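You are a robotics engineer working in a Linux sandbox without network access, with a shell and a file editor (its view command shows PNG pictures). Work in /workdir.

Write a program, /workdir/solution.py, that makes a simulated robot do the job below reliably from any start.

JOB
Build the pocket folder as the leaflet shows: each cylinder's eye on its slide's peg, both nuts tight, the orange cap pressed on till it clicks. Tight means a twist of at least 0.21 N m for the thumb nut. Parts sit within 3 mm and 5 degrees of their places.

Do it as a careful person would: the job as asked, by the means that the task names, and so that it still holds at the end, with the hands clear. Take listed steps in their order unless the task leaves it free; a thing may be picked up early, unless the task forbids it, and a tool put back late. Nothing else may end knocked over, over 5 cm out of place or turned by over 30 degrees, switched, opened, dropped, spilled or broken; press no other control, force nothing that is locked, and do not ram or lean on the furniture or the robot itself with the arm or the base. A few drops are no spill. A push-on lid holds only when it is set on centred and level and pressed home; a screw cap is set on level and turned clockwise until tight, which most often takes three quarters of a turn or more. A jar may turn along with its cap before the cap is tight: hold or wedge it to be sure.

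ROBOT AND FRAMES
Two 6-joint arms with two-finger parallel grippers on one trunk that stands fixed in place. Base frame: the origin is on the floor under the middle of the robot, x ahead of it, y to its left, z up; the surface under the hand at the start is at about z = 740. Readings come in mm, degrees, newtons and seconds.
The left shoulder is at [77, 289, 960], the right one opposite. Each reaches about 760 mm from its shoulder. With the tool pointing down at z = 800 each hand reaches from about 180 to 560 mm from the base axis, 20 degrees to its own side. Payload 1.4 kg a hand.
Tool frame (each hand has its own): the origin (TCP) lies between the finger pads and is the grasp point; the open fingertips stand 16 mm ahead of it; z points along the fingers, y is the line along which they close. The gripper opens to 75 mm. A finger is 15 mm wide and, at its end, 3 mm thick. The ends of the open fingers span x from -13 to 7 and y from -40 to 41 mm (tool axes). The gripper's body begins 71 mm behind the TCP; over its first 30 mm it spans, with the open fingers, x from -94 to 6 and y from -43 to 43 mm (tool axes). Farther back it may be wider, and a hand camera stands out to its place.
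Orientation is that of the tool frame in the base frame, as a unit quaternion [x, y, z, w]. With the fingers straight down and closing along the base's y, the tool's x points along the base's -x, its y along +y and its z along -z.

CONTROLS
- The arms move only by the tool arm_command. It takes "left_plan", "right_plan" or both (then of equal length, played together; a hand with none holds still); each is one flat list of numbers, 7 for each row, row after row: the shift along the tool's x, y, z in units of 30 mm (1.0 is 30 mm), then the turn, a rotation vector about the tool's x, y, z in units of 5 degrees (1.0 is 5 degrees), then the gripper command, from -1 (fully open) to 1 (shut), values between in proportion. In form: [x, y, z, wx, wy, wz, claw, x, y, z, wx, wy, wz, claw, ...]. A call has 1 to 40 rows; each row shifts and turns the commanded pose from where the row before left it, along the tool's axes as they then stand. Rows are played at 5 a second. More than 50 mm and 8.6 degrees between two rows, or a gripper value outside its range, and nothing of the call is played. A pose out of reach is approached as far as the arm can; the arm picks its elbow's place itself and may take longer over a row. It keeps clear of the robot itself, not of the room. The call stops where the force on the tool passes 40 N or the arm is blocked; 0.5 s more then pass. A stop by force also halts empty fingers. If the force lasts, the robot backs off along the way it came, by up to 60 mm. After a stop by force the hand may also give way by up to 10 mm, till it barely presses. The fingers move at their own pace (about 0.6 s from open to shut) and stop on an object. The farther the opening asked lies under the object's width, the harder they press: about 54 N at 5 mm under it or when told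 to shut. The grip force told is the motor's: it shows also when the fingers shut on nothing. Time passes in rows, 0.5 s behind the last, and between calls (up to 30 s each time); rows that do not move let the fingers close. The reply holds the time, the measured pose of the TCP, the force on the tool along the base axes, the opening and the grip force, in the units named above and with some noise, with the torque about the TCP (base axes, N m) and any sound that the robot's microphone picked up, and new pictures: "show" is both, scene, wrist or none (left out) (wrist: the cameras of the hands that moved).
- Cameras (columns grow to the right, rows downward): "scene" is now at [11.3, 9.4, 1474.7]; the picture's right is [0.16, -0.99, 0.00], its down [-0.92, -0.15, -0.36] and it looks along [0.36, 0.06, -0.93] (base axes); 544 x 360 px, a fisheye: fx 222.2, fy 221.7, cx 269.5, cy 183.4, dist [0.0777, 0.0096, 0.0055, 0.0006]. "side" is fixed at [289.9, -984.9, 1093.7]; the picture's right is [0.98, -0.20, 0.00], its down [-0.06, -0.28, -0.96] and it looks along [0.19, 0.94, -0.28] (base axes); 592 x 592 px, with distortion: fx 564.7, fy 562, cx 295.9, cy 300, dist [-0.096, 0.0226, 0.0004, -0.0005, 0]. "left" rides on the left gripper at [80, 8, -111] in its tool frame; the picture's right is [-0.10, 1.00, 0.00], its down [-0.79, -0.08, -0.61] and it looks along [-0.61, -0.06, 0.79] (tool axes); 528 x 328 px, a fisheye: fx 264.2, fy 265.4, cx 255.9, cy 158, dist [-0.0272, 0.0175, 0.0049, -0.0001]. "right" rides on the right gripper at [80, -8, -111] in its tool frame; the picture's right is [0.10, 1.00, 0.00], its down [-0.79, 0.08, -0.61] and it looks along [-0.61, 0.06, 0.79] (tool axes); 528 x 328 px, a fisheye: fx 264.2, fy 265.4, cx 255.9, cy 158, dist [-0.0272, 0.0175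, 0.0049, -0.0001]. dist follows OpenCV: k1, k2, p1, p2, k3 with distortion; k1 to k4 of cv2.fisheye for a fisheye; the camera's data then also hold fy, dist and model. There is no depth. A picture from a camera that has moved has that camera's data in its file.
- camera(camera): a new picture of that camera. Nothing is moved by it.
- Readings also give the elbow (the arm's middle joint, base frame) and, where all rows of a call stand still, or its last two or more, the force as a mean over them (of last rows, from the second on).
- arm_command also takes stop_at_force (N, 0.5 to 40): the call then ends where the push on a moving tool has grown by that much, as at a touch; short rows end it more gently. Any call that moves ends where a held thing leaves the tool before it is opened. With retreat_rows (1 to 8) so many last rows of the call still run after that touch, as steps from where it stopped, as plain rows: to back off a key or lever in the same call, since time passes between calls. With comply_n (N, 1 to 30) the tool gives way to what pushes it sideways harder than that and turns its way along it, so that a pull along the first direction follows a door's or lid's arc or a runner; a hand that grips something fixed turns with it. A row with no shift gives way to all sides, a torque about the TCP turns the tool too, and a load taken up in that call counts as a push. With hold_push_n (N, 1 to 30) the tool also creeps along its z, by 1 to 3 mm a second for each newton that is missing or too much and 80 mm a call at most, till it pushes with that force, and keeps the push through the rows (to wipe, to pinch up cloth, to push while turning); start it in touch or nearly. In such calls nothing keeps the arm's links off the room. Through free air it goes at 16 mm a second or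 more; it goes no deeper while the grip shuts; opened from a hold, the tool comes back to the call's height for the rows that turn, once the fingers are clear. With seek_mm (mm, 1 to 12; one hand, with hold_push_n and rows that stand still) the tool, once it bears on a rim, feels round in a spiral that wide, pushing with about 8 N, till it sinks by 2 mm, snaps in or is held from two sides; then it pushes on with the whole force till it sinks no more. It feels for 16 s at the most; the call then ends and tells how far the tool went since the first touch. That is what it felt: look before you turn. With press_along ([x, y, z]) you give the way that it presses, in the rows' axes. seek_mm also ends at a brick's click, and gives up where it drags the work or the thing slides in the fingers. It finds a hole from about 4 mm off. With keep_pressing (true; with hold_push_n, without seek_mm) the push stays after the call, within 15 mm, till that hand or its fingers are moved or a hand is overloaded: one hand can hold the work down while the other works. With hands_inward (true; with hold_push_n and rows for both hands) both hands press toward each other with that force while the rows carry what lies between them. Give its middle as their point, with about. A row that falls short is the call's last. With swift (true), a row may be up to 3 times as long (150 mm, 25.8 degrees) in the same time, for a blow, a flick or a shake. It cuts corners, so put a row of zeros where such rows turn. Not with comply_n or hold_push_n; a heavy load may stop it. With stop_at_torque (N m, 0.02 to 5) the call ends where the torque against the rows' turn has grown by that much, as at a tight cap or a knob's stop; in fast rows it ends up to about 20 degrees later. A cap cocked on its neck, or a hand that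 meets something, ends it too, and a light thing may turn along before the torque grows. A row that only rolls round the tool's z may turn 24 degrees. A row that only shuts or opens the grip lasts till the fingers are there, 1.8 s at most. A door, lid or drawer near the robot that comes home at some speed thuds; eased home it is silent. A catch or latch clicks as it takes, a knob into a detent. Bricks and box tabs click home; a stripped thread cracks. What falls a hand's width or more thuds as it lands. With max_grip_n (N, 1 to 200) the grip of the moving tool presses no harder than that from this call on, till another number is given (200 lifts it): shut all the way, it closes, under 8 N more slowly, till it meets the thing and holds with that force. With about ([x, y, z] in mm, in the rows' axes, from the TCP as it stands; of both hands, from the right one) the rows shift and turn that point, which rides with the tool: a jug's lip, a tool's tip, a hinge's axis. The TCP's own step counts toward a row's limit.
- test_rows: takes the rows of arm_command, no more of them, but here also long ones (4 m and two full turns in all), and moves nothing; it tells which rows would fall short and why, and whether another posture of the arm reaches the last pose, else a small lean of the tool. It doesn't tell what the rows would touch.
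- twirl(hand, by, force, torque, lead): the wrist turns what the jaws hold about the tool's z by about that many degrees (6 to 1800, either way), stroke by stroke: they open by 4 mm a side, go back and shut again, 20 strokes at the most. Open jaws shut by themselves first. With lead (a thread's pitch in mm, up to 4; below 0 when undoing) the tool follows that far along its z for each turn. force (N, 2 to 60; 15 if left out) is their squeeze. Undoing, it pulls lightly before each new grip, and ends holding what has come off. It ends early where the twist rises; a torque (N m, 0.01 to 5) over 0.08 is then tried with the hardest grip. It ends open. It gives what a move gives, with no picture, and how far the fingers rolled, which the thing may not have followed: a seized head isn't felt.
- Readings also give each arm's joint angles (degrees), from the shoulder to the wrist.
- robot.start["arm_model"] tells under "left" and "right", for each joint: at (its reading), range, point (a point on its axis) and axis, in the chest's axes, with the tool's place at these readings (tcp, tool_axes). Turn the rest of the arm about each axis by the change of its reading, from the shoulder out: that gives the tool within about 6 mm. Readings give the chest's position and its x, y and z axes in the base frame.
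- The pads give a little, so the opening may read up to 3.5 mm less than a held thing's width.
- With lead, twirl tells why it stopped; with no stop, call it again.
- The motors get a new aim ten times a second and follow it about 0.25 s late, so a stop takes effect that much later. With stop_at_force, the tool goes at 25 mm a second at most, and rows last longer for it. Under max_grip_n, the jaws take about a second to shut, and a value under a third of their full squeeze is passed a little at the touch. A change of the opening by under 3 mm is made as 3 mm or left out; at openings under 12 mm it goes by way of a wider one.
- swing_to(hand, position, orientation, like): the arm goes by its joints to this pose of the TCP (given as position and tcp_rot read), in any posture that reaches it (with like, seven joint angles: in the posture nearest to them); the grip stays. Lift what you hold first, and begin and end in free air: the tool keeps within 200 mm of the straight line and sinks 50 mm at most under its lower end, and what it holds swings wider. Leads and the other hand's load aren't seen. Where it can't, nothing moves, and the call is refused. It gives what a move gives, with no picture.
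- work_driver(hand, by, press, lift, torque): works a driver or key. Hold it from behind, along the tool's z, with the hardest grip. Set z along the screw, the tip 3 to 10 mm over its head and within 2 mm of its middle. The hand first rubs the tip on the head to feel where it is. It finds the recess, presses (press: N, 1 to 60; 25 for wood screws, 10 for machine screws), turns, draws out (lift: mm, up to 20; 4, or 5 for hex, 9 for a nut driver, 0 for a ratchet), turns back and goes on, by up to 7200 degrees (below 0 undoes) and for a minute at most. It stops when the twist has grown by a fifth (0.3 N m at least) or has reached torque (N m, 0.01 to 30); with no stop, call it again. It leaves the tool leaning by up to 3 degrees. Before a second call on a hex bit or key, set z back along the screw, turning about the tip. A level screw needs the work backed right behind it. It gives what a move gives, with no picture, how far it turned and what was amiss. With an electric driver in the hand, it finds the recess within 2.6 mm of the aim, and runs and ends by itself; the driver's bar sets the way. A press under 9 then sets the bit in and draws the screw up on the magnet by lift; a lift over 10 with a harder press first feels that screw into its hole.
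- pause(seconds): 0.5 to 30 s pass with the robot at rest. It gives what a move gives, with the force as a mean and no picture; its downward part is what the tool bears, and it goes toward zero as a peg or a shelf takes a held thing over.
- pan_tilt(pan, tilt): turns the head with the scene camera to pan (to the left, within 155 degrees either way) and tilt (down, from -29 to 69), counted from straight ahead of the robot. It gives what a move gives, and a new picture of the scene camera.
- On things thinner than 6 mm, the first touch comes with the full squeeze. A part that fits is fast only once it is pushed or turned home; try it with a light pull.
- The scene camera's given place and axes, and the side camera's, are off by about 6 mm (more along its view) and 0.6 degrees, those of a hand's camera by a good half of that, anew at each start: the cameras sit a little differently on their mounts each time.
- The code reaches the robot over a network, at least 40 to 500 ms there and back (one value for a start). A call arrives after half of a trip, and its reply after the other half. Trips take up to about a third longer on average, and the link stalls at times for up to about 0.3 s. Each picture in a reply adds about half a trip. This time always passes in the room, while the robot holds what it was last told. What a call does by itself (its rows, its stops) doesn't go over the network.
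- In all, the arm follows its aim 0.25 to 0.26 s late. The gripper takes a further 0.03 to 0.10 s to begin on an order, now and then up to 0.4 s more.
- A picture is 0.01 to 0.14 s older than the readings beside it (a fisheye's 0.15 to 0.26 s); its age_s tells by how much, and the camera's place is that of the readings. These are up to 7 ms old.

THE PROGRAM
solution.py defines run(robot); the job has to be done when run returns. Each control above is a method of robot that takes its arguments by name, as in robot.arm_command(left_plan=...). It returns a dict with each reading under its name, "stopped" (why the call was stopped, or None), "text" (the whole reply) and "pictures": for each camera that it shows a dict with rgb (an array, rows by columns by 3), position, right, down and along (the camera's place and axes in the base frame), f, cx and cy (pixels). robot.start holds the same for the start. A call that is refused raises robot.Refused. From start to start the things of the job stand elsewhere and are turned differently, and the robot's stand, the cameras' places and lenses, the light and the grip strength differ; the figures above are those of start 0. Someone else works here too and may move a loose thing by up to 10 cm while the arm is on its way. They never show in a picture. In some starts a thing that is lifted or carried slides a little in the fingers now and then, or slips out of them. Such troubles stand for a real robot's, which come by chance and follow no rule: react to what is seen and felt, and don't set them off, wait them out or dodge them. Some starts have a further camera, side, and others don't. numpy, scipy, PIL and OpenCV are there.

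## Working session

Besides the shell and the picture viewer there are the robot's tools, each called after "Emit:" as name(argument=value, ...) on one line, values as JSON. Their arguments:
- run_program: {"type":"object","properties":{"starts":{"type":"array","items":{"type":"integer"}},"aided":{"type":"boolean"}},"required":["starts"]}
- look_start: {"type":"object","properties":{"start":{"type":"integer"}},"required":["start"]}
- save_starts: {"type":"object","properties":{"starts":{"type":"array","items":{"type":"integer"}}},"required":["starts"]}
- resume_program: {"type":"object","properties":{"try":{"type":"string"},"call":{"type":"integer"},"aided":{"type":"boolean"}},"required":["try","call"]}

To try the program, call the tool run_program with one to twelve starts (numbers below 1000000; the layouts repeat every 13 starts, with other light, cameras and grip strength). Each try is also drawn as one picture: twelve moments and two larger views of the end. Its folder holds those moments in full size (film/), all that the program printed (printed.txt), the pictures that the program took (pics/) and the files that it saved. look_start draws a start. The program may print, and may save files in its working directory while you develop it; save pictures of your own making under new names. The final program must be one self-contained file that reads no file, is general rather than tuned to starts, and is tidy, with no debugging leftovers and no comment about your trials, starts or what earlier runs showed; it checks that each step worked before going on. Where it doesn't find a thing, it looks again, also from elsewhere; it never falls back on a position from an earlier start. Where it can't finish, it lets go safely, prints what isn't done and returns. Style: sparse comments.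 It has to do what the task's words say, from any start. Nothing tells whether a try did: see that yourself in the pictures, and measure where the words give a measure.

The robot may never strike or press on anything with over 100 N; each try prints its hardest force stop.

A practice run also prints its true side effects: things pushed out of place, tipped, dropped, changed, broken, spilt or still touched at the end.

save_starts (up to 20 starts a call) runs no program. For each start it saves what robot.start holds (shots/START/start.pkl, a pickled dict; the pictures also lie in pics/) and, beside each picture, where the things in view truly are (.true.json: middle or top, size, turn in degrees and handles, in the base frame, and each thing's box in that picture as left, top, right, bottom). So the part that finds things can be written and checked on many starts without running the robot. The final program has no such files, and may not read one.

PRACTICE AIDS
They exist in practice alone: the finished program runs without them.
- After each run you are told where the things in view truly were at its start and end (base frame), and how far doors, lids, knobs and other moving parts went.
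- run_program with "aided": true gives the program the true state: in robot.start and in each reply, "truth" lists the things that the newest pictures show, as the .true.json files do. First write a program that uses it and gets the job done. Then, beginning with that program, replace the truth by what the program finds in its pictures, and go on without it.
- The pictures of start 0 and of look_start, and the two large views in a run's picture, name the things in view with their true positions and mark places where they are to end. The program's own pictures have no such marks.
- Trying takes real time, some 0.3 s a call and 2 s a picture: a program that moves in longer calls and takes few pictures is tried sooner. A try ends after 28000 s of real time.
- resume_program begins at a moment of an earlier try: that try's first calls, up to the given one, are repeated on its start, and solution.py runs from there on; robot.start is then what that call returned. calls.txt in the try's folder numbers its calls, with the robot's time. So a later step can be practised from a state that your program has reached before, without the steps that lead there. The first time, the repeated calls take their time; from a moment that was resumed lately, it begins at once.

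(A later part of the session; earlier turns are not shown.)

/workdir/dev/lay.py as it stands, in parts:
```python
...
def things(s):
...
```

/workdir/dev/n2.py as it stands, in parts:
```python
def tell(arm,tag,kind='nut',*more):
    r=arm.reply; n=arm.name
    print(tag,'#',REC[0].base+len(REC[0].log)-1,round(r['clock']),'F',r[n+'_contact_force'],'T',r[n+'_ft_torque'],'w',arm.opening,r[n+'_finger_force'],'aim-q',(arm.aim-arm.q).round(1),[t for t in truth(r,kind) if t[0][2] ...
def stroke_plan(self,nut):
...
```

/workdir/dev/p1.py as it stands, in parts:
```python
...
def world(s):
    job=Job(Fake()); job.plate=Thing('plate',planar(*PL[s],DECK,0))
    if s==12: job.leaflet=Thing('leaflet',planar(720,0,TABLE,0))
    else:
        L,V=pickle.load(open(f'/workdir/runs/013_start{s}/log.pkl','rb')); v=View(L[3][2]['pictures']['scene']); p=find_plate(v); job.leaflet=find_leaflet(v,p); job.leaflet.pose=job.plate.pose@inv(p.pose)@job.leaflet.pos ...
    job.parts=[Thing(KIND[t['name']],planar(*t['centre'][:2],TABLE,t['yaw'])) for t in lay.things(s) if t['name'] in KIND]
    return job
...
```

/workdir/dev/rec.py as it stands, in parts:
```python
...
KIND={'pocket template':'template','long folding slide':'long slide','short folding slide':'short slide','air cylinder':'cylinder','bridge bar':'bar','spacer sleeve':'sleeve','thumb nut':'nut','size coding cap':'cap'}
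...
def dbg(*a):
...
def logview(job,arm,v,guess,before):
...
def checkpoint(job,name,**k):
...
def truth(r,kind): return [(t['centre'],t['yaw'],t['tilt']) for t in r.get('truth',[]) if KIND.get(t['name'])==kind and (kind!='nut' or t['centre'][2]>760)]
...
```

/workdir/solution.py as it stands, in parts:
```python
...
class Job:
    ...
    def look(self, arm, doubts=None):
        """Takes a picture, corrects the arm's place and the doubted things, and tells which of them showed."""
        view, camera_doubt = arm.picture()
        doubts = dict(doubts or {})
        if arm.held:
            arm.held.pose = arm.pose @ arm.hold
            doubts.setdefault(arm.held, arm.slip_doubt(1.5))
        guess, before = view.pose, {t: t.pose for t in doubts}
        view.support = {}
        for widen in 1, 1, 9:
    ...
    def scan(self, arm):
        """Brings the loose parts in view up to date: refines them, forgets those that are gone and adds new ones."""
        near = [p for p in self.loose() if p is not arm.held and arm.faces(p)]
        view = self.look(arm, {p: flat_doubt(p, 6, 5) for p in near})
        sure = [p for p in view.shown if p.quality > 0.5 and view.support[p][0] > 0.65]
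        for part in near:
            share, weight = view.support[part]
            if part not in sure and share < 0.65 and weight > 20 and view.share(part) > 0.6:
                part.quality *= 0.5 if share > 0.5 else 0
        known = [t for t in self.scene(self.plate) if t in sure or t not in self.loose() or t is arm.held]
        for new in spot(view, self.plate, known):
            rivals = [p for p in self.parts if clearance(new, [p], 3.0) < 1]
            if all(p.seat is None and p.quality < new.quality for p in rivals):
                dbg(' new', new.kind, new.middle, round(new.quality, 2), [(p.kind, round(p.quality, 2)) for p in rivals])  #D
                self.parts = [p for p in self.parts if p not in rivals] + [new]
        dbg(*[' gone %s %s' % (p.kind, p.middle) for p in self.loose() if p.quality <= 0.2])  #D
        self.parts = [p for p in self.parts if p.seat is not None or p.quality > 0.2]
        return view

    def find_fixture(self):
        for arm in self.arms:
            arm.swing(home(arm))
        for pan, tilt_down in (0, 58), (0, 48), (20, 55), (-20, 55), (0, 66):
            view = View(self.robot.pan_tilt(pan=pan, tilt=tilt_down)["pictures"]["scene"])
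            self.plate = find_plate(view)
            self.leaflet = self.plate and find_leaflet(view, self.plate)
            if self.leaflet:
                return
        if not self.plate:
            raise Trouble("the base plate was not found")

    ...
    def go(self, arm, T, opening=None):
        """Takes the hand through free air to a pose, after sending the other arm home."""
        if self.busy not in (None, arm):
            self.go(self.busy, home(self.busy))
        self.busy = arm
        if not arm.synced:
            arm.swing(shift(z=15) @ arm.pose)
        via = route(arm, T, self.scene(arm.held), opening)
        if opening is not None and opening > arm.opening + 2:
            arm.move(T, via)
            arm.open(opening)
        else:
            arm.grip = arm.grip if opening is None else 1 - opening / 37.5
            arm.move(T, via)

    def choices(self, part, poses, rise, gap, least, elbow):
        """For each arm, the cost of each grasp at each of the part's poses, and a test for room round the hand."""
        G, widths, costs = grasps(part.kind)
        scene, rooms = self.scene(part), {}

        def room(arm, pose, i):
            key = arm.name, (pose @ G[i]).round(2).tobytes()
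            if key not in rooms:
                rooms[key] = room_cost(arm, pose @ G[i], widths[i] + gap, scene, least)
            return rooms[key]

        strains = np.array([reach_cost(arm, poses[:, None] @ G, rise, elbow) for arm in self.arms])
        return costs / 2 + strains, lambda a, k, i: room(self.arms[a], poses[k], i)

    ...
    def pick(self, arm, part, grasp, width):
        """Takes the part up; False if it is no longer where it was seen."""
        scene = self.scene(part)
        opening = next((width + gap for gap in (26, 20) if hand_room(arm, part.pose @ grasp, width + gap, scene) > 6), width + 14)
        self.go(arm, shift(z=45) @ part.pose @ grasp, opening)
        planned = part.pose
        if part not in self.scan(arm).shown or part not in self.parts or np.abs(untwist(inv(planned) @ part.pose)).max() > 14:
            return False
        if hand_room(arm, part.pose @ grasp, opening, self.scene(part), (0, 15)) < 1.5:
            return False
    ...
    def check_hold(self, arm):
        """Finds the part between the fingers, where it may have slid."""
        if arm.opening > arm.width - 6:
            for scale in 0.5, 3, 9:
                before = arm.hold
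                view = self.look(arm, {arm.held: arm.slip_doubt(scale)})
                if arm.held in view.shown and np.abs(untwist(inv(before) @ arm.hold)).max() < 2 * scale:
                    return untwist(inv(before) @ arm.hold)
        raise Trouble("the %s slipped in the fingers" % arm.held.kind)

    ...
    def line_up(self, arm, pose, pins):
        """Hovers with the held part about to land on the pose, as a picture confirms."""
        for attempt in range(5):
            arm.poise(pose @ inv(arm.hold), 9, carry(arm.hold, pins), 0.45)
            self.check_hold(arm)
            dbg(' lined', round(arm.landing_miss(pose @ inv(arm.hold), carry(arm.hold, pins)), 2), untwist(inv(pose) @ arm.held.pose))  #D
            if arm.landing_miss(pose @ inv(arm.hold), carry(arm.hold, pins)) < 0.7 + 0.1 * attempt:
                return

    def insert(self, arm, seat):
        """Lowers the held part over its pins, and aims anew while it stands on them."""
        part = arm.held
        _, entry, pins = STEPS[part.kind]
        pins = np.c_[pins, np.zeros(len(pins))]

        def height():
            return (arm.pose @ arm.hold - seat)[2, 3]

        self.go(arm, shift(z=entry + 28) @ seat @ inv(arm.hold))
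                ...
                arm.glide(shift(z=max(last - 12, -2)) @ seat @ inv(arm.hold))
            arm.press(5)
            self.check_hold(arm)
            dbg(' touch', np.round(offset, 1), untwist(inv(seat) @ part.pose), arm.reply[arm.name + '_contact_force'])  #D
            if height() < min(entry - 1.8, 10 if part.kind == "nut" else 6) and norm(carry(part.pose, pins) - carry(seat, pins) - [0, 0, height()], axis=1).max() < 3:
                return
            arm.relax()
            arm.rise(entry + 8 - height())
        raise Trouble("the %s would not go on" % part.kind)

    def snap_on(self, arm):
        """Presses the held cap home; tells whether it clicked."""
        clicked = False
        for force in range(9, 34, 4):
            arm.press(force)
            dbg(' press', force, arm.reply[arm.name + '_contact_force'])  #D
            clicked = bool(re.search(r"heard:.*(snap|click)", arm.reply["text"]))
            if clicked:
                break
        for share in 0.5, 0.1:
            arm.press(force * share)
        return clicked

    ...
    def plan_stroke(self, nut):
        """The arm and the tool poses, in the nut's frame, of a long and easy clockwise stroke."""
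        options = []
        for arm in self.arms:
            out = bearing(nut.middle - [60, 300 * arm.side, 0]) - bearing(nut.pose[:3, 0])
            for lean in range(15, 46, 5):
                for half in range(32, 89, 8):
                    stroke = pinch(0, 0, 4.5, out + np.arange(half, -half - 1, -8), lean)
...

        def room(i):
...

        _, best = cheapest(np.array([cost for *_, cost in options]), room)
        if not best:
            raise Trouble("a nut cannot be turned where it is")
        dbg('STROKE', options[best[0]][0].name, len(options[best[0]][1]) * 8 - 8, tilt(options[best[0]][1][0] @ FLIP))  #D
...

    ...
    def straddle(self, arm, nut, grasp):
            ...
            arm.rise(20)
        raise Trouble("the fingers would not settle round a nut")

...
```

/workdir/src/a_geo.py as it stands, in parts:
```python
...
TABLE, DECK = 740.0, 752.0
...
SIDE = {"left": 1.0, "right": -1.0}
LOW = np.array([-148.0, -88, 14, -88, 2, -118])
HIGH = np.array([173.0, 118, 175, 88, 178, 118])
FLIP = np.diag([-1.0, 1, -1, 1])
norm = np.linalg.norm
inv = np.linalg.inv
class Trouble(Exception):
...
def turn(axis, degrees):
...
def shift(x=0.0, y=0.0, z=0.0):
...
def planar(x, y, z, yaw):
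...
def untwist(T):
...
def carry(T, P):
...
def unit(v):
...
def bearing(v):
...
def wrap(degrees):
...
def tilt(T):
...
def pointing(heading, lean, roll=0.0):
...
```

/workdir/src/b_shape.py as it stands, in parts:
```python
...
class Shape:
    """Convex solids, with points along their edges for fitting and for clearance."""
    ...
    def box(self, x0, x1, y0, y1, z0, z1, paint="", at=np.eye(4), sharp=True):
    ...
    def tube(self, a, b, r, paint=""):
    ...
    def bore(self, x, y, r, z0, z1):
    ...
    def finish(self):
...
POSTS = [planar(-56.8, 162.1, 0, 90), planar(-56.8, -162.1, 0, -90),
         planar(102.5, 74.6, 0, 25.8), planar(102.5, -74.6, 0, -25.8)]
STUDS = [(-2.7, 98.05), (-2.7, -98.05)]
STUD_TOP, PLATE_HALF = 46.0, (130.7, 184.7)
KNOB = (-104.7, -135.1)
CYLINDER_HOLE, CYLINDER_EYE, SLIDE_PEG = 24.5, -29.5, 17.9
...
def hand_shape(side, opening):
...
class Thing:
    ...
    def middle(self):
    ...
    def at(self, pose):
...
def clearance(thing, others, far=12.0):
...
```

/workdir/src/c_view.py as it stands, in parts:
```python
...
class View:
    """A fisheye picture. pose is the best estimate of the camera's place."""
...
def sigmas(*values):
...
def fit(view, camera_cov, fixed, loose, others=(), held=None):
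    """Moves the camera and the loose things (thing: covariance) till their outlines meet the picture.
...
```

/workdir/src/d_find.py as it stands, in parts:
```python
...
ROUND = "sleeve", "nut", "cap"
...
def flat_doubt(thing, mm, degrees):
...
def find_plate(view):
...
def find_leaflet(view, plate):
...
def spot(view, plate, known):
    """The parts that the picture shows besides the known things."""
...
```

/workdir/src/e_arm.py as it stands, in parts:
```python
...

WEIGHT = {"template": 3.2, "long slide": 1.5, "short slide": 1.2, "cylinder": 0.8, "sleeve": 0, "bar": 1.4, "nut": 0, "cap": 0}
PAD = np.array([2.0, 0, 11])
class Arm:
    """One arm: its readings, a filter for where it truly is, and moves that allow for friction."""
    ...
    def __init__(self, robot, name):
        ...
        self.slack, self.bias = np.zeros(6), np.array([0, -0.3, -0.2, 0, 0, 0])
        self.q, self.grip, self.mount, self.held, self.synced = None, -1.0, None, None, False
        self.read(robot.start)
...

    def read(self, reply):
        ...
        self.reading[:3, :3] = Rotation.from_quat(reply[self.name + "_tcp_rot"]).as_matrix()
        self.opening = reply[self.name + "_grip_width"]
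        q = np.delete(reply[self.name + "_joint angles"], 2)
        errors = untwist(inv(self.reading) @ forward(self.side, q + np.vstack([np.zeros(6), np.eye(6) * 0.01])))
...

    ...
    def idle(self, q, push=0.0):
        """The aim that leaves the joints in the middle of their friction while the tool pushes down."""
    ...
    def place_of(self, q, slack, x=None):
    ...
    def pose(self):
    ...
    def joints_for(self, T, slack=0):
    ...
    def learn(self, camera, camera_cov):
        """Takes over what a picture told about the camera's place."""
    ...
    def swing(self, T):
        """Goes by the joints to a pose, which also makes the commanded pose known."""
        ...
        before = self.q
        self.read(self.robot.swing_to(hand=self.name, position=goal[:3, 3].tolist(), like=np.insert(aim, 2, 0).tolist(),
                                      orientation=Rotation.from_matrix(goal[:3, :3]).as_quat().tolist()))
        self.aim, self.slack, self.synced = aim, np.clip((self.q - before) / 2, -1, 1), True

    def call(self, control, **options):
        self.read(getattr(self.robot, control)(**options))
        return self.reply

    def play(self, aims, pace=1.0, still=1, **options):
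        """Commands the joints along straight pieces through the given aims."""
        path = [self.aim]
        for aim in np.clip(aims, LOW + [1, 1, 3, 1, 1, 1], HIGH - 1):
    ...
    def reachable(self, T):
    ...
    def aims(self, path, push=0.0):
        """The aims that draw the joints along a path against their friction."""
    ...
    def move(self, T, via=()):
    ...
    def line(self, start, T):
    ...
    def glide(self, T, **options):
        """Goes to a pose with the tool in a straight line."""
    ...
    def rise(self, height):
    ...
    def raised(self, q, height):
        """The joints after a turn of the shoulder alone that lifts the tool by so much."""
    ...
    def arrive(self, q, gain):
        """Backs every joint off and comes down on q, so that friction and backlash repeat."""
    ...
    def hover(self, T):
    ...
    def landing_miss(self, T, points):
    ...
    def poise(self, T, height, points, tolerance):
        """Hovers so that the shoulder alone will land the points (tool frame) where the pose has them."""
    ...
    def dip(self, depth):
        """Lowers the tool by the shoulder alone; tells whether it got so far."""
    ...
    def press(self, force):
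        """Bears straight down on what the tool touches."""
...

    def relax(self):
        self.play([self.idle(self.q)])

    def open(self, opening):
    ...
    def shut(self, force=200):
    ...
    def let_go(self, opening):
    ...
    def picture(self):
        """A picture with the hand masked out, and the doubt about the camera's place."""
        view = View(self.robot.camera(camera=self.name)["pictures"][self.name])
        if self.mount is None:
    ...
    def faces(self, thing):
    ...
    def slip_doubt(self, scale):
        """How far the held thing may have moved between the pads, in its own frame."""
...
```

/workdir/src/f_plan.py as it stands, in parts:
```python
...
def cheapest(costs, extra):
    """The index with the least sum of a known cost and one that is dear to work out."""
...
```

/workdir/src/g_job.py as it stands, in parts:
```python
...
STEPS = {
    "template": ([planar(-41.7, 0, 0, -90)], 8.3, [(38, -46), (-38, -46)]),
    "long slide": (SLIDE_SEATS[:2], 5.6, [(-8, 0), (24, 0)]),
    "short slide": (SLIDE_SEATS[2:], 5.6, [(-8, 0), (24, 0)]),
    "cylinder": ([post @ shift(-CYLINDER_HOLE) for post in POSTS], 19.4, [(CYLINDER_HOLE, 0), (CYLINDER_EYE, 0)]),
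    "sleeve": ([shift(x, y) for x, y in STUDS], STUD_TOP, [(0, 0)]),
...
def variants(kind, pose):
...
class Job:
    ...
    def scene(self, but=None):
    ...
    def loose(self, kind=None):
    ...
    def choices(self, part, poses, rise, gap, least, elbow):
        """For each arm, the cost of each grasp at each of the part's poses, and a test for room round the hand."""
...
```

```bash
cd /workdir; grep -v -e poise -e "  look" runs/021_start0/printed.txt | sed 's/\[(\[545.0, -118.0, //; s/, 0)\]//' | cut -c1-150 | awk '/twist/{n++; if(n>29 && n%3) next} {print}' | sed -n '8,112p'
```

```text
 down [ 0.93 -1.81 12.54 -0.45 -0.42 -0.24]
 touch [0 0] [-0.23 -0.94 13.35 -0.04 -0.15  0.36] [-3.9, -1.1, 5.9]
 lined 1.76 [ 2.19  3.11 10.84  1.35 -0.59  0.03]
 lined 0.41 [ 0.25  2.    7.82  0.71 -0.31  0.13]
 stands [-0.07 -1.52 13.17 -0.49 -0.04  0.06]
 down [ 1.65 -2.06 11.91 -0.63 -0.22 -0.  ]
 touch [0 0] [ 0.18  0.13  6.39 -1.75 -3.55 -0.17] [-1.6, -0.1, 5.2]
SEATED nut [-0.11  0.06  6.85 -1.63 -2.98 -0.17]
STROKE right 176 14.999999999999996
 straddle [-1.25  0.67  1.32 -0.43  0.04 -0.38]
 turned [0.06, 0.12, 0.09] 26.9 [ 1.1  0.2  4.2  0.2 -0.  -0.2] 796.0], 60.0
 back 6.7 [-2.5  0.1 -0.3  0.1 -0.   0.8]
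 turned [0.02, 0.03, 0.05] 26.5 [-1.5  0.8  0.5 -0.1 -0.5 -0.7] 796.0], -114.0
 back 6.2 [-2.   0.4 -0.1 -0.1  0.   0.3]
 turned [0.16, 0.0, 0.09] 26.5 [ 0.2  0.2  0.3  0.1 -0.2 -0.8] 795.0], 69.0
 back 5.7 [-1.5 -0.  -0.2  0.1  0.2  0.3]
 turned [0.07, 0.1, 0.09] 26.5 [ 0.8 -0.3 -0.2 -0.3 -0.1 -1.7] 795.0], -108.0
 back 5.3 [-3.  -0.2  0.4  0.1  0.1 -0.1]
 turned [0.03, 0.1, 0.1] 26.9 [-1.2 -0.2  0.9 -0.1 -0.7 -1.7] 794.0], 75.0
 back 4.8 [-2.9  0.1  1.   0.   0.1 -0.1]
 turned [0.02, -0.09, 0.04] 26.9 [ 0.3  1.   1.2 -0.1 -0.8 -0.8] 794.0], -103.0
 back 4.2 [-2.3  0.8  0.9 -0.2  0.1 -0.5]
 turned [0.08, -0.02, 0.08] 26.9 [ 0.1  0.3  0.3 -0.1 -0.5 -1.2] 793.0], 80.0
 back 3.8 [-2.5  0.2  0.4 -0.2  0.3 -0. ]
 turned [0.06, 0.11, 0.1] 26.9 [ 0.4  0.1  0.5 -0.1 -0.3 -1.4] 793.0], -96.0
 back 3.3 [-2.3 -0.9  0.   0.1  0.1  0.3]
 turned [0.01, 0.08, 0.05] 26.9 [-0.   0.4  0.5 -0.1 -0.4 -1.1] 792.0], 89.0
 back 2.7 [-1.8  0.  -0.1 -0.1  0.4 -0.2]
 turned [0.0, 0.12, 0.07] 26.5 [ 0.2 -0.1  0.1 -0.3 -0.2 -1.4] 792.0], -85.0
 back 2.3 [-2.6 -0.1  0.5 -0.  -0.1 -0.3]
 turned [-0.01, 0.18, 0.1] 26.5 [-0.1 -0.2  0.4 -0.4 -0.6 -1.3] 792.0], 99.0
 back 1.8 [-1.5 -0.1 -0.7  0.1  0.4  0.2]
 turned [0.05, 0.22, 0.07] 26.5 [ 0.1 -0.4  0.2 -0.5 -0.3 -1.5] 791.0], -78.0
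 back 1.2 [-3.2 -0.3 -0.   0.2  0.1 -0.3]
  !! 581 arm_command stopped in row 6 (right hand): the torque grew by the amount asked; the commanded pose is now the measured one []
 stopped [0.04, 0.01, -0.19] 791.0], -104.0
 straddle [ 0.75 -0.01  0.05 -0.    0.36  0.22]
 twist 1 [-0.03, -0.03, 0.05] [3.5, 0.6, -1.2] [ 0.1 -0.1 -0.7  0.3  0.1  0.8] [ 0.  -0.  -0.   0.1  0.   0.1] 791.0], -104.0
 twist 2 [-0.05, -0.2, 0.16] [-8.3, -3.3, -1.3] [ 0.2 -0.  -0.7  0.3  0.4  1.6] [ 0.5 -0.7  0.1  0.1  0.   0.3] 791.0], -104.0
 twist 3 [-0.04, -0.14, 0.3] [6.1, 1.5, 0.4] [ 0.1 -0.1 -0.6  0.2  0.4  1.9] [ 0.1 -0.2 -0.1  0.3  0.   0.9] 791.0], -104.0
 twist 4 [0.12, 0.0, 0.29] [-4.7, -2.7, -1.9] [ 0.1 -0.1 -0.6  0.1  0.5  2.2] [ 0.5 -0.1 -0.1  0.4  0.1  1.6] 791.0], -104.0
 twist 5 [0.0, -0.08, 0.29] [2.0, 0.0, -1.1] [ 0.1 -0.2 -0.4  0.   0.5  2.2] [ 0.3  0.  -0.1  0.7  0.1  2.5] 791.0], -105.0
 twist 6 [0.0, -0.1, 0.35] [-4.0, -2.2, -1.3] [ 0.1 -0.2 -0.5  0.1  0.5  2.3] [ 0.3 -0.  -0.   0.9  0.1  3.4] 791.0], -106.0
 twist 7 [0.11, -0.04, 0.34] [7.0, 0.2, 0.8] [ 0.1 -0.2 -0.3  0.   0.5  2.4] [ 0.  -0.4 -0.2  1.2  0.1  4.3] 791.0], -107.0
 twist 8 [0.02, -0.1, 0.33] [-4.8, -1.9, -0.5] [ 0.1 -0.2 -0.4  0.   0.6  2.7] [ 0.4 -0.1  0.1  1.4  0.1  5. ] 791.0], -107.0
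 twist 9 [-0.11, -0.21, 0.38] [-3.3, -1.4, -1.1] [ 0.2 -0.2 -0.4  0.   0.5  2.6] [ 0.4 -0.5 -0.   1.7  0.1  6.1] 791.0], -108.0
 twist 10 [-0.14, -0.21, 0.41] [-3.9, -1.2, -1.8] [ 0.1 -0.2 -0.3 -0.   0.5  2.4] [ 0.3 -0.1  0.1  2.   0.2  7.2] 791.0], -110.0
 twist 11 [-0.15, -0.18, 0.4] [-2.9, -0.5, -1.1] [ 0.2 -0.2 -0.3 -0.   0.6  2.7] [ 0.3 -0.4 -0.1  2.1  0.2  7.9] 791.0], -110.0
 twist 12 [0.03, -0.03, 0.41] [5.6, 0.3, 0.3] [ 0.1 -0.3 -0.2 -0.1  0.5  2.6] [-0.2  0.  -0.1  2.5  0.1  8.9] 791.0], -111.0
 twist 13 [0.04, -0.03, 0.42] [-3.8, -2.4, -0.7] [ 0.1 -0.3 -0.3 -0.   0.5  2.8] [ 0.2 -0.1  0.1  2.7  0.2  9.7] 791.0], -112.0
 twist 14 [-0.07, -0.01, 0.46] [7.5, 2.3, 0.4] [ 0.1 -0.3 -0.1 -0.1  0.5  2.8] [-0.2  0.2 -0.1  3.   0.2 10.6] 791.0], -113.0
 twist 15 [-0.04, -0.11, 0.44] [-4.3, -1.8, 0.2] [ 0.1 -0.3 -0.2 -0.   0.6  3.1] [ 0.2 -0.2  0.1  3.1  0.2 11.3] 791.0], -113.0
 twist 16 [-0.01, -0.11, 0.49] [-5.3, -2.3, 0.5] [ 0.1 -0.3 -0.2 -0.   0.6  3. ] [ 0.2  0.   0.1  3.4  0.2 12.4] 791.0], -114.0
 twist 17 [0.09, -0.02, 0.45] [-3.5, -2.7, -0.3] [ 0.1 -0.3 -0.2 -0.   0.6  3.3] [ 0.4 -0.3  0.1  3.6  0.2 13.1] 791.0], -115.0
 twist 18 [0.0, -0.06, 0.49] [-2.9, -2.7, 0.8] [ 0.1 -0.3 -0.2 -0.   0.6  3.2] [ 0.4 -0.3  0.1  3.9  0.2 14.2] 791.0], -116.0
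 twist 19 [0.01, -0.03, 0.52] [-2.2, -1.5, -0.5] [ 0.2 -0.3 -0.2 -0.   0.7  3.3] [ 0.4 -0.4  0.1  4.1  0.2 15.1] 791.0], -117.0
 twist 20 [-0.04, -0.12, 0.48] [-5.3, -2.7, -0.3] [ 0.1 -0.3 -0.2  0.   0.6  3.3] [ 0.3 -0.1  0.1  4.4  0.2 16. ] 791.0], -118.0
 twist 21 [-0.06, -0.16, 0.55] [-2.5, -2.2, -0.4] [ 0.1 -0.3 -0.2  0.   0.7  3.5] [ 0.3 -0.3  0.1  4.6  0.2 16.8] 791.0], -118.0
 twist 22 [0.1, 0.03, 0.52] [-4.1, -2.4, -0.5] [ 0.1 -0.3 -0.2  0.1  0.6  3.3] [ 0.1  0.2  0.2  4.9  0.2 17.9] 791.0], -119.0
 twist 23 [0.05, 0.01, 0.54] [-2.3, -1.6, -1.1] [ 0.2 -0.3 -0.2  0.1  0.8  3.6] [ 0.1 -0.2  0.2  5.   0.1 18.6] 791.0], -119.0
 twist 24 [0.08, 0.02, 0.53] [1.9, 0.2, 0.3] [ 0.1 -0.3 -0.2  0.1  0.7  3.3] [-0.1 -0.1  0.1  5.4  0.1 19.8] 791.0], -120.0
 twist 25 [-0.03, -0.1, 0.55] [1.5, -1.0, 0.5] [ 0.1 -0.3 -0.2  0.1  0.7  3.5] [-0.1 -0.2  0.1  5.6  0.1 20.6] 791.0], -121.0
 twist 26 [0.22, 0.03, 0.56] [2.0, -1.2, 0.9] [ 0.1 -0.3 -0.3  0.2  0.7  3.3] [-0.3 -0.1  0.2  5.9  0.  21.8] 791.0], -121.0
 twist 27 [0.14, 0.01, 0.51] [0.8, -0.5, 0.7] [ 0.2 -0.3 -0.3  0.3  0.8  3.6] [-0.4 -0.2  0.2  6.1  0.  22.5] 791.0], -122.0
 twist 28 [0.01, -0.05, 0.56] [0.2, -0.7, 0.3] [ 0.1 -0.3 -0.3  0.3  0.7  3.5] [-0.3 -0.2  0.1  6.4  0.  23.5] 791.0], -122.0
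 twist 29 [0.03, -0.01, 0.55] [0.1, -1.9, 0.3] [ 0.1 -0.2 -0.3  0.4  0.7  3.6] [-0.4 -0.2  0.2  6.6 -0.  24.4] 791.0], -123.0
 straddle [ 1.74  2.53  3.28 -0.65  0.03  0.45]
 straddle [ 0.25  2.22  2.05 -0.64  0.04  0.12]
  !! 636 arm_command stopped in row 4 (right hand): the torque grew by the amount asked; the commanded pose is now the measured one []
 stopped [0.0, -0.03, -0.17] 791.0], -123.0
 straddle [ 0.34  0.81  0.31 -0.08  0.16  0.09]
 twist 1 [-0.12, -0.19, 0.11] [-7.8, -2.6, -1.6] [ 0.1  0.1 -0.7  0.4  0.1  0.8] [ 0.3 -0.  -0.1  0.   0.1 -0.1] 791.0], -123.0
 twist 4 [0.21, -0.09, 0.47] [3.4, -1.7, 1.1] [ 0.1  0.  -0.5  0.2  0.5  3. ] [-0.1 -0.6 -0.3  0.4  0.   0.6] 791.0], -124.0
 twist 7 [-0.01, 0.09, 0.6] [-2.7, -1.6, -1.4] [ 0.1 -0.  -0.4  0.2  0.6  3.9] [-0.  -0.6 -0.2  1.1  0.1  2.7] 791.0], -125.0
 twist 10 [0.25, 0.17, 0.7] [0.1, -1.5, 0.8] [ 0.1 -0.1 -0.4  0.1  0.7  4. ] [ 0.1 -0.7 -0.2  1.8  0.2  5.4] 791.0], -128.0
 twist 13 [0.12, 0.14, 0.68] [1.5, -1.4, 0.5] [ 0.  -0.1 -0.3  0.1  0.8  4.3] [-0.1 -0.5 -0.2  2.5  0.2  8. ] 791.0], -130.0
 twist 16 [0.2, 0.18, 0.68] [2.5, -0.3, 0.2] [ 0.1 -0.1 -0.3  0.1  0.7  4. ] [ 0.1 -0.6 -0.2  3.3  0.2 11.2] 791.0], -131.0
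 twist 19 [0.08, 0.12, 0.64] [0.5, -0.9, 0.0] [ 0.1 -0.1 -0.3  0.2  0.7  3.8] [ 0.1 -0.5 -0.2  4.1  0.2 14.3] 791.0], -132.0
 twist 22 [0.13, 0.04, 0.59] [1.7, -1.1, 0.3] [ 0.1 -0.  -0.4  0.3  0.7  3.6] [ 0.1 -0.6 -0.3  4.9  0.2 17.5] 791.0], -133.0
 twist 25 [0.06, -0.02, 0.49] [1.1, -2.4, 0.1] [ 0.1  0.  -0.5  0.5  0.6  3.5] [-0.  -0.8 -0.3  5.7  0.1 20.5] 791.0], -134.0
 twist 28 [0.11, 0.02, 0.47] [4.3, 0.4, -0.4] [ 0.1  0.  -0.6  0.6  0.5  3. ] [-0.4 -0.8 -0.1  6.7  0.  23.9] 791.0], -135.0
 straddle [ 0.05 -2.33 -4.97  0.38  0.29  0.11]
 straddle [-1.13 -0.58 -2.7   0.01  0.09  0.07]
  !! 690 arm_command stopped in row 6 (right hand): the torque grew by the amount asked; the commanded pose is now the measured one []
 stopped [-0.05, -0.07, -0.15] 791.0], -135.0
 straddle [-0.47 -1.1  -0.06 -0.09  0.37  0.33]
 twist 2 [-0.02, -0.04, 0.2] [-8.9, -3.4, -1.3] [ 0.1 -0.  -0.9  0.4  0.4  1.7] [ 0.3 -0.2 -0.1  0.   0.   0.2] 791.0], -135.0
 twist 5 [-0.03, -0.03, 0.28] [2.0, 0.2, -0.3] [ 0.1 -0.2 -0.5  0.1  0.3  2. ] [ 0.2 -0.3 -0.4  0.8  0.1  2.8] 791.0], -135.0
 twist 8 [-0.05, -0.07, 0.36] [1.6, 0.4, -0.1] [ 0.1 -0.3 -0.3 -0.1  0.4  2.4] [ 0.4 -0.3 -0.5  1.5  0.2  5.3] 791.0], -136.0
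 twist 11 [-0.06, -0.03, 0.52] [1.0, -0.4, -0.8] [ 0.1 -0.3 -0.2 -0.3  0.6  3.2] [ 0.5 -0.2 -0.6  2.1  0.3  7.4] 791.0], -136.0
 twist 14 [0.06, -0.03, 0.63] [2.3, -0.9, -1.4] [ 0.  -0.4 -0.1 -0.3  0.7  3.8] [ 0.1 -0.2 -0.6  2.7  0.2  9.6] 791.0], -137.0
 twist 17 [-0.14, 0.04, 0.68] [-1.6, -1.8, 0.6] [ 0.1 -0.4 -0.  -0.2  0.7  4.2] [ 0.  -1.  -0.5  3.5  0.1 12.2] 791.0], -138.0
 twist 20 [-0.07, -0.04, 0.7] [1.8, 0.1, 0.6] [ 0.  -0.4  0.1 -0.2  0.7  4.3] [-0.5 -0.6 -0.6  4.3  0.1 14.9] 791.0], -139.0
 twist 23 [0.09, 0.01, 0.69] [3.7, -0.4, -0.2] [ 0.  -0.5  0.1 -0.1  0.5  4.4] [-0.8 -1.1 -0.6  5.2 -0.  17.7] 791.0], -141.0
 twist 26 [0.13, -0.05, 0.69] [3.2, 0.0, -0.3] [ 0.  -0.5  0.1  0.1  0.5  4.3] [-1.1 -1.2 -0.6  6.  -0.1 20.7] 791.0], -142.0
 twist 29 [0.16, -0.01, 0.63] [6.8, 1.8, -0.3] [-0.  -0.5  0.2  0.2  0.3  3.8] [-1.5 -1.2 -0.6  6.9 -0.3 24.1] 791.0], -143.0
 straddle [ 0.56 -1.76 -0.91 -0.08  0.03 -0.21]
  !! 739 arm_command stopped in row 4 (right hand): the torque grew by the amount asked; the commanded pose is now the measured one []
 stopped [0.03, -0.11, -0.18] 791.0], -143.0
 straddle [ 1.96  0.65  2.09 -0.17  0.48  0.  ]
 twist 3 [0.04, 0.05, 0.32] [-2.5, -1.2, 0.0] [ 0.1 -0.3 -0.3 -0.   0.4  2.5] [-0.3 -0.6 -0.4  0.2 -0.   0.3] 791.0], -143.0
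 twist 6 [-0.08, 0.01, 0.48] [-3.1, -2.3, -1.4] [ 0.  -0.3 -0.2 -0.2  0.4  3. ] [-0.2 -0.2 -0.5  0.8  0.1  2.7] 791.0], -144.0
 twist 9 [-0.05, 0.04, 0.41] [3.4, 1.1, 0.8] [ 0.  -0.4 -0.  -0.3  0.3  2.7] [-0.1 -0.1 -0.8  1.7  0.2  5.9] 791.0], -144.0
 twist 12 [0.08, 0.09, 0.34] [3.6, 0.1, -0.4] [ 0.1 -0.4  0.1 -0.4  0.3  2.4] [-0.3 -0.3 -0.8  2.5  0.1  9.1] 791.0], -145.0
 twist 15 [-0.07, -0.13, 0.35] [6.7, 1.9, 0.7] [ 0.  -0.5  0.2 -0.3  0.3  2.6] [-0.7 -0.3 -0.8  3.2  0.1 11.8] 791.0], -145.0
```

```bash
cd /workdir && cat dev/lay.py; cat > dev/p2.py <<'E'
from p1 import *
import matplotlib
E
cat > dev/p2.py <<'E'
from p1 import *
im=np.full((1000,1500,3),255,np.uint8)
P=lambda x,y:(int(750-y),int(1000-x))
col={'template':(120,120,120),'long slide':(0,180,220),'short slide':(0,120,160),'cylinder':(255,100,0),'bar':(0,0,255),'sleeve':(200,0,200),'nut':(0,0,0),'cap':(0,128,255)}
for s in range(13):
    out=[]
    for t in lay.things(s):
        if t['name'] in KIND:
            x,y=t['centre'][:2]; r=np.hypot(x-60,abs(y)-300)
            cv2.circle(im,P(x,y),5,col[KIND[t['name']]],-1); cv2.putText(im,str(s),P(x,y-6),0,.4,(0,0,0))
            if r>660: out.append(f"{KIND[t['name']]} ({x:.0f},{y:.0f}) r{r:.0f} yaw{t['yaw']:.0f}")
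        if t['name']=='leaflet': out.append(f"leaflet {t['centre'][:2]} {t['yaw']}")
    print(s,*out,sep=' | ')
for sg in 1,-1:
    for r in 690,740: cv2.circle(im,P(60,300*sg),r,(200,200,200),1)
cv2.imwrite('/workdir/v/a.png',im[100:900,100:1400])
E
python3 dev/p2.py
```

```text
import json,glob,numpy as np,pickle,sys
def things(s):
    T={}
    for f in glob.glob(f'/workdir/shots/{s}/pics/*.true.json'):
        d=json.load(open(f)); d=d if isinstance(d,list) else d.get('things',d)
        for t in d: T[(t['name'],tuple(t['centre']))]=t
    return list(T.values())
if __name__=='__main__':
  for s in range(26):
    T=things(s); o=[]; lf=None
    for t in T:
        x,y,z=t['centre']; r=np.hypot(x-60,abs(y)-300)
        if t['name']=='leaflet': lf=(t['centre'],t['yaw'],t['size'])
        elif r>660: o.append(f"{t['name'].split()[-1][:3]}{t['name'][0]} {r:.0f} ({x:.0f},{y:.0f}) rel{(t['yaw']-np.degrees(np.arctan2(y-300*np.sign(y),x-60))+180)%360-180:.0f}")
    print(s,len(T),lf,'|',' | '.join(o))
0 | long slide (743,339) r684 yaw6
1 | long slide (675,568) r671 yaw78 | nut (764,-292) r704 yaw18 | nut (712,-182) r663 yaw-84
2 | cylinder (714,-439) r669 yaw-150
3 | long slide (727,434) r680 yaw6 | sleeve (773,-383) r718 yaw-142
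4 | short slide (740,293) r680 yaw60 | nut (795,-280) r735 yaw-27
5 | cylinder (799,-232) r742 yaw46 | long slide (732,554) r718 yaw-20
6 | long slide (787,330) r728 yaw-18
7 | nut (770,-278) r710 yaw-123
8
9 | long slide (737,272) r678 yaw-86
10 | nut (786,-234) r729 yaw-145 | cap (779,-296) r719 yaw-67
11 | short slide (771,203) r718 yaw-175
12 | long slide (746,391) r692 yaw-105 | sleeve (786,-264) r727 yaw125
```

View /workdir/v/a.png

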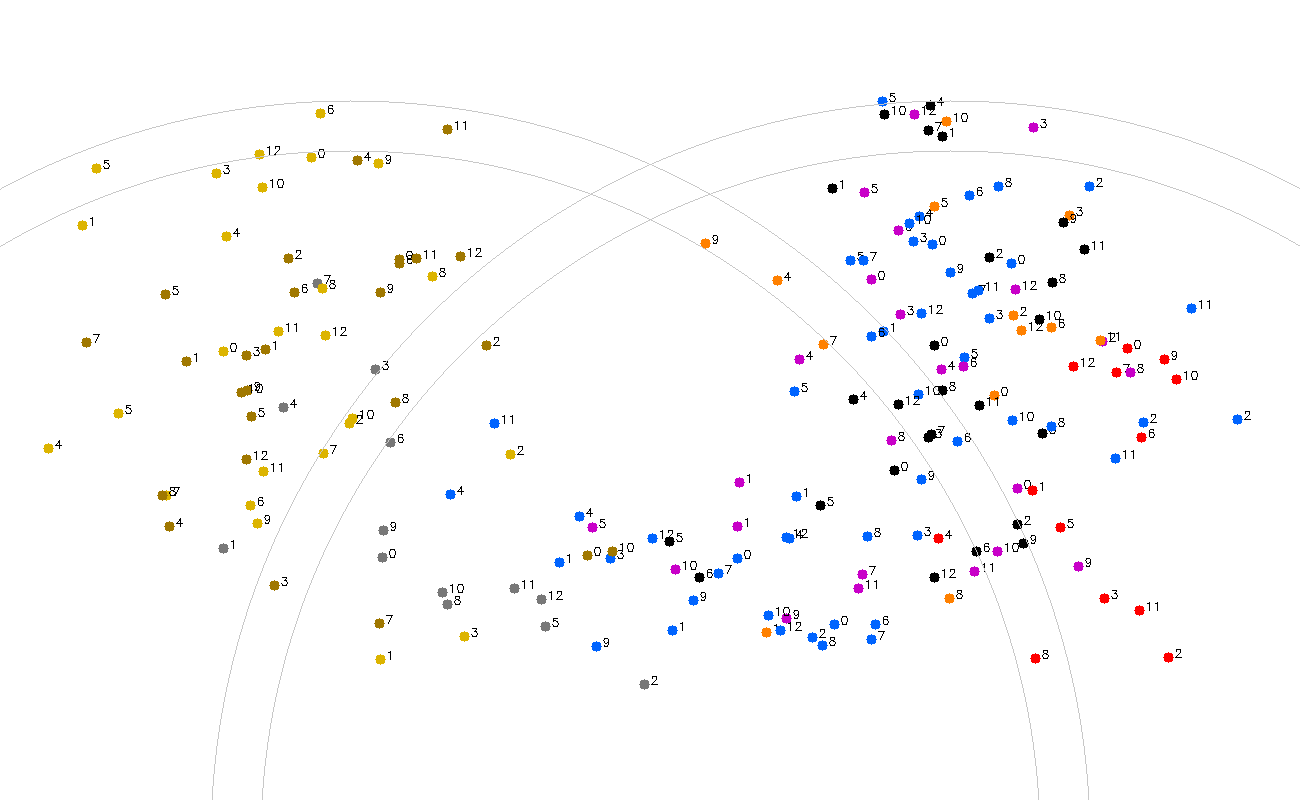

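```bash
cd /workdir && cat > dev/p3.py <<'E'
from p1 import *
for s,kind in (3,'cylinder'),(6,'cylinder'),(8,'cylinder'),(9,'cylinder'),(12,'short slide'):
    job=world(s)
    goals=np.vstack([variants(kind,job.plate.pose@seat) for seat in STEPS[kind][0]])
    for p in job.loose(kind):
        picks,room=job.choices(p,p.pose[None],30,14,3,28)
        c,b=cheapest(picks,room)
        if c>8:
            az=bearing(p.middle-[60,300*np.sign(p.middle[1]),0])
            print(s,kind,p.middle,'rel',wrap(bearing(p.pose[:3,0])-az).round(),'reach',picks.min().round(1),'with room',c, sorted(round(clearance(p,[t],99.)) for t in job.scene(p))[:3])
E
python3 dev/p3.py
```

```text
3 cylinder [ 659.   -262.85  756.85] rel -95.0 reach inf with room inf [16, 20, 49]
6 cylinder [ 705.02 -318.85  756.85] rel -96.0 reach inf with room inf [41, 62, 73]
9 cylinder [ 628.03 -299.85  756.85] rel -100.0 reach inf with room inf [50, 53, 57]
12 short slide [643.95 190.02 752.1 ] rel -8.0 reach 0.8 with room inf [-1, 41, 84]
```

```bash
cd /workdir && cp -r src dev/src_021 && cat > src/f_plan.py <<'E'
# ---------------------------------------------------------------- grasps and routes

ALL_ROUND = tuple(range(0, 360, 10))
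# Where to pinch: x, y, height of the fingertips' lowest corner, headings, width, cost.
SITES = {
    "template": [(0, y, 6, (90, 270), 15, abs(y + 5) / 15) for y in (-20, -5, 10)],
    "slide": [(x, 0, 7.5, (0, 180), 21.5, abs(x) / 15) for x in (-4, 6)] + [(5.25, 0, 5.5, (90, 270), 42.3, 0)],
    "cylinder": [(x, 0, z, (0, 180), 29.6, abs(x - 16) / 20 + z / 30) for x in (6, 16, 26) for z in (8, 16)]
    + [(16.55, -y * k, 5, (90 * k,), 39.7, y / 2) for y in (13, 15) for k in (1, -1)],
    "sleeve": [(0, 0, z, ALL_ROUND, 18, z / 30) for z in (7, 13)],
    "bar": [(x, 0, 2, (0, 180), 23.8, abs(x) / 15) for x in (-30, -15, 0, 15, 30)],
    "nut": [(0, 0, z, ALL_ROUND, 27.2, z / 30) for z in (3.5, 7)],
    "cap": [(0, 0, z, ALL_ROUND, 19.6, z / 30) for z in (7, 13)],
}
# Where a fingertip can bear on a part to drag it, the best place first.
TOPS = {
    "template": [(0, 0, 20), (0, -25, 20), (0, 25, 20)],
    "slide": [(-2, 0, 13.3), (-9, 0, 13.3), (4, 0, 13.3), (SLIDE_PEG, 0, 24.2)],
    "cylinder": [(21, 0, 25.5), (27, 0, 25.5), (16, 9, 25.5), (16, -9, 25.5)],
    "sleeve": [(0, 0, 21.4)],
    "bar": [(0, 0, 9.4), (30, 0, 9.4), (-30, 0, 9.4)],
    "nut": [(0, 0, 14.75)],
    "cap": [(0, 0, 22)],
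}
LEANS = np.arange(-15, 56, 5.0)
SPOTS = np.array([planar(x, y, TABLE, yaw) for x in range(270, 600, 35) for y in range(-480, 481, 40) for yaw in range(0, 360, 20)])


def robot_body():
    s = Shape(20.0)
    s.box(-100, 162, -600, 600, 700, 850, sharp=False)
    for y in 300, -300:
        s.tube((60, y, 850), (60, y, 1010), 72)
    return Thing("robot", np.eye(4), s.finish())


BODY = robot_body()


def outward(arm, place):
    return (place - [60, 300 * arm.side, 0]) * [1, 1, 0]


def pinch(x, y, low, heading, lean):
    drop = 5 * np.cos(np.radians(lean)) + 5 * np.abs(np.sin(np.radians(lean)))
    return shift(x, y, low + drop) @ pointing(heading, lean) @ shift(*-PAD)


def grasps(kind):
    """Tool poses in the part's frame, with their widths and costs."""
    rows = np.array([(x, y, low, heading, lean, width, cost + (lean / 30) ** 2)
                     for x, y, low, headings, width, cost in SITES[kind.split()[-1]] for heading in headings for lean in LEANS])
    return pinch(*rows.T[:5]), rows[:, 5], rows[:, 6]


def strain(q, elbow):
    """The cost of a posture; infinite where the joints have no room left to correct."""
    room = np.minimum(q - LOW, np.minimum(HIGH, [180, 180, 156, 180, 180, 180]) - q)
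    cost = (np.maximum(1 - room / 25, 0) ** 2).sum(-1) * 2 + (np.maximum(60 - q[..., 2], 0) / 12) ** 2
    return np.where((room.min(-1) < 6) | (q[..., 2] < elbow), np.inf, cost)


def reach_cost(arm, poses, rise, elbow=30):
    return np.maximum(strain(arm.joints_for(poses), elbow), strain(arm.joints_for(shift(z=rise) @ poses), elbow))


def hand_room(arm, pose, opening, obstacles, rises=(0,), floor=1.0):
    hand = Thing("hand", pose, hand_shape(arm.side, opening))
    if carry(pose, hand.shape.cloud)[:, 2].min() < TABLE + floor:
        return 0.0
    return min(clearance(hand.at(shift(z=rise) @ pose), obstacles + [BODY]) for rise in rises)


def room_cost(arm, pose, opening, obstacles, least, floor=1.0):
    room = hand_room(arm, pose, opening, obstacles, (0, 12, 25), floor)
    return np.inf if room < least else 4 / room


def cheapest(costs, extra):
    """The index with the least sum of a known cost and one that is dear to work out."""
    best = np.inf, None
    for i in np.argsort(costs, axis=None):
        if costs.flat[i] >= best[0]:
            break
        index = np.unravel_index(i, costs.shape)
        best = min(best, (costs.flat[i] + extra(*index), index), key=lambda pair: pair[0])
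    return best


def free_spot(part, scene, hands):
    """The cost and pose of a clear place for the part where each (arm, grasp, width) can hold it."""
    costs = sum(reach_cost(arm, SPOTS @ grasp, 30) for arm, grasp, _ in hands) + norm(SPOTS[:, :3, 3] - part.pose[:3, 3], axis=1) / 300

    def room(k):
        if clearance(part.at(SPOTS[k]), scene + [BODY], 25.0) < 22:
            return np.inf
        return sum(room_cost(arm, SPOTS[k] @ grasp, width + 14, scene, 6, -2) for arm, grasp, width in hands)

    cost, best = cheapest(costs, room)
    return cost, best and SPOTS[best]


def plan_drag(arms, part, scene):
    """An arm, a pose with its shut fingertips on the part, and a free shift toward that arm."""
    arm = min(arms, key=lambda arm: norm(outward(arm, part.middle)))
    out = outward(arm, part.middle)
    tops = carry(part.pose, np.array(TOPS[part.kind.split()[-1]], float)) + unit(out) * (4 if part.kind in ROUND else 1)
    tips = {0: (7, 0, 16), 90: (2, -2.8, 16), -90: (2, 2.8, 16)}
    touches = [(shift(*top) @ pointing(bearing(out) + aside, lean, roll) @ shift(*-np.array(tip)), k + (lean / 25) ** 2 + abs(aside) / 10)
               for k, top in enumerate(tops) for aside in (0, 15, -15) for lean in range(15, 76, 5) for roll, tip in tips.items()]
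    poses, costs = map(np.array, zip(*touches))
    drags = np.array([(turn(2, angle) @ np.r_[-length * unit(out), 1])[:3] for angle in range(-75, 76, 15) for length in (25, 45, 70, 95)])
    gains = norm(out) - norm(out + drags, axis=1)
    least = min(6, clearance(part, scene) - 1)
    ways = [[shift(*drag * share) for share in np.linspace(1, 0, int(norm(drag) / 12), endpoint=False)] for drag in drags]
    free = np.array([all(clearance(part.at(step @ part.pose), scene + [BODY]) > least for step in way) for way in ways])
    drag_costs = np.where(free & (gains > 8), 400 / np.maximum(gains, 1) + norm(drags, axis=1) / 25, np.inf)
    touch_costs = np.array([cost + room_cost(arm, T, 0, scene + [part.at(shift(z=-5) @ part.pose)], 3, 8) if cost < np.inf else cost
                            for T, cost in zip(poses, costs + reach_cost(arm, poses, 30, 20) / 2)])
    _, best = cheapest(touch_costs[:, None] + drag_costs, lambda i, k: max(room_cost(arm, step @ poses[i], 0, scene, 3) for step in ways[k]))
    if not best:
        raise Trouble("the %s is out of reach" % part.kind)
    return arm, poses[best[0]], drags[best[1]]


def route(arm, goal, obstacles, opening=None):
    """Joint waypoints to the goal, raised at the shoulder as far as the hand and its load need."""
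    start, end = arm.q, arm.joints_for(goal)
    hand = Thing("hand", None, hand_shape(arm.side, max(arm.opening, opening or 0)))
    loads = [(hand, np.eye(4))] + ([(arm.held, arm.hold)] if arm.held else [])

    def room(q):
        T = arm.place_of(q, 0)
        bodies = [t.at(T @ offset) for t, offset in loads]
        return min(min(clearance(b, obstacles + [BODY], 20.0), carry(b.pose, b.shape.cloud)[:, 2].min() - TABLE) for b in bodies)

    rooms = room(start), room(end)
    for lift, fold in (0, 0), (3, 0), (6, 0), (10, 0), (15, 0), (22, 0), (25, 15), (35, 30):
        change = np.array([0, -lift, fold, 0, 0, 0])
        path = [start, start + change, end + change, end] if lift else [start, end]
        samples = np.vstack([np.linspace(a, b, int(np.abs(b - a).max() / 2) + 2) for a, b in zip(path, path[1:])])
        places = arm.place_of(samples, 0)[:, :3, 3]
        needs = np.minimum(19, np.minimum(rooms[0] + norm(places - places[0], axis=1) / 8, rooms[1] + norm(places - places[-1], axis=1) / 8) - 3)
        if all(room(q) > need for q, need in zip(samples, needs)):
            return path[1:-1]
    raise Trouble("no free way for the %s arm" % arm.name)


E
cat > src/g_job.py <<'E'
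# ---------------------------------------------------------------- the job

SLIDE_SEATS = [post @ shift(CYLINDER_EYE - CYLINDER_HOLE - SLIDE_PEG) for post in POSTS]
# The leaflet's steps: the seats on the plate, the height over them at which a part meets its pins, and where on the part.
STEPS = {
    "template": ([planar(-41.7, 0, 0, -90)], 8.3, [(38, -46), (-38, -46)]),
    "long slide": (SLIDE_SEATS[:2], 5.6, [(-8, 0), (24, 0)]),
    "short slide": (SLIDE_SEATS[2:], 5.6, [(-8, 0), (24, 0)]),
    "cylinder": ([post @ shift(-CYLINDER_HOLE) for post in POSTS], 19.4, [(CYLINDER_HOLE, 0), (CYLINDER_EYE, 0)]),
    "sleeve": ([shift(x, y) for x, y in STUDS], STUD_TOP, [(0, 0)]),
    "bar": ([planar(STUDS[0][0], 0, 21.4, 90)], STUD_TOP - 21.4, [(98, 0), (-98, 0)]),
    "nut": ([shift(x, y, 32) for x, y in STUDS], STUD_TOP - 32, [(0, 0)]),
    "cap": ([shift(*KNOB)], 9.5, [(0, 0)]),
}
NUT_OPENING, THREAD = 44, 6.0
# Where to aim, in turn, when a part that looks lined up stands on its pin.
SEARCH = [(0, 0), (0, 0)] + [(r * np.cos(a), r * np.sin(a)) for r, a in zip(np.linspace(0.7, 1.8, 10), np.arange(10) * 2.4)]
# Views over the table: azimuth and distance from the shoulder, height, lean, roll.
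SURVEY = [(-30, 400, 900, 0, 0), (-45, 430, 880, 10, 40), (-12, 450, 880, 10, -35), (-45, 220, 950, -5, 0),
          (25, 220, 950, -5, 0), (0, 430, 890, 5, 0), (30, 430, 890, 5, 0)]
FAR_SURVEY = [(azimuth, 560, 850, 25, 0) for azimuth in (-30, -10, 10, 30)]


def polar(arm, azimuth, distance, z, lean, roll):
    return planar(60, 300 * arm.side, z, arm.side * azimuth) @ shift(distance) @ pointing(0, lean, arm.side * roll)


def home(arm):
    return polar(arm, 40, 310, 950, 0, 0)


def variants(kind, pose):
    return pose @ turn(2, np.arange(0, 360, 10 if kind in ROUND else 180 if kind == "bar" else 360))


class Job:
    def __init__(self, robot):
        self.robot = robot
        self.arms = [Arm(robot, name) for name in SIDE]
        self.plate, self.leaflet, self.parts, self.busy, self.last_seen = None, None, [], None, {}
        self.todo = {kind: list(step[0]) for kind, step in STEPS.items()}

    def scene(self, but=None):
        return [t for t in [self.plate, self.leaflet] + self.parts if t and t is not but]

    def loose(self, kind=None):
        return [p for p in self.parts if p.seat is None and kind in (None, p.kind)]

    def forget(self, part):
        if part in self.parts:
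            dbg(' gone', part.kind, part.middle)  #D
            self.parts.remove(part)
            self.last_seen[part.kind] = part.middle

    # ------------------------------------------------------------ seeing

    def look(self, arm, doubts=None):
        """Takes a picture, corrects the arm's place and the doubted things, and tells which of them showed."""
        view, camera_doubt = arm.picture()
        doubts = dict(doubts or {})
        if arm.held:
            arm.held.pose = arm.pose @ arm.hold
            doubts.setdefault(arm.held, arm.slip_doubt(1.5))
        guess, before = view.pose, {t: t.pose for t in doubts}
        view.support = {}
        for widen in 1, 1, 9:
            view.pose = guess
            for thing, pose in before.items():
                thing.pose = pose
            cov, support = fit(view, camera_doubt * widen, [self.plate], doubts, self.scene(), arm.held)
            view.support.update(support)
            bad = [t for t, (share, weight) in support.items() if share < 0.5 and weight > (60 if t is self.plate else 0)]
            if not bad:
                break
            if self.plate not in bad:
                doubts = {t: doubt for t, doubt in doubts.items() if t not in bad}
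        if self.plate not in bad:
            arm.learn(view.pose, cov[:6, :6])
        view.shown = [t for t in doubts if t not in bad and view.support[t][1] > 10 and self.plate not in bad]
        for thing, pose in before.items():
            if thing not in view.shown:
                thing.pose = arm.pose @ arm.hold if thing is arm.held else pose
        if arm.held:
            arm.hold = inv(arm.pose) @ arm.held.pose
        logview(self, arm, view, guess, before)  #D
        return view

    def scan(self, arm):
        """Brings the loose parts in view up to date: refines them, forgets those that are gone and adds new ones."""
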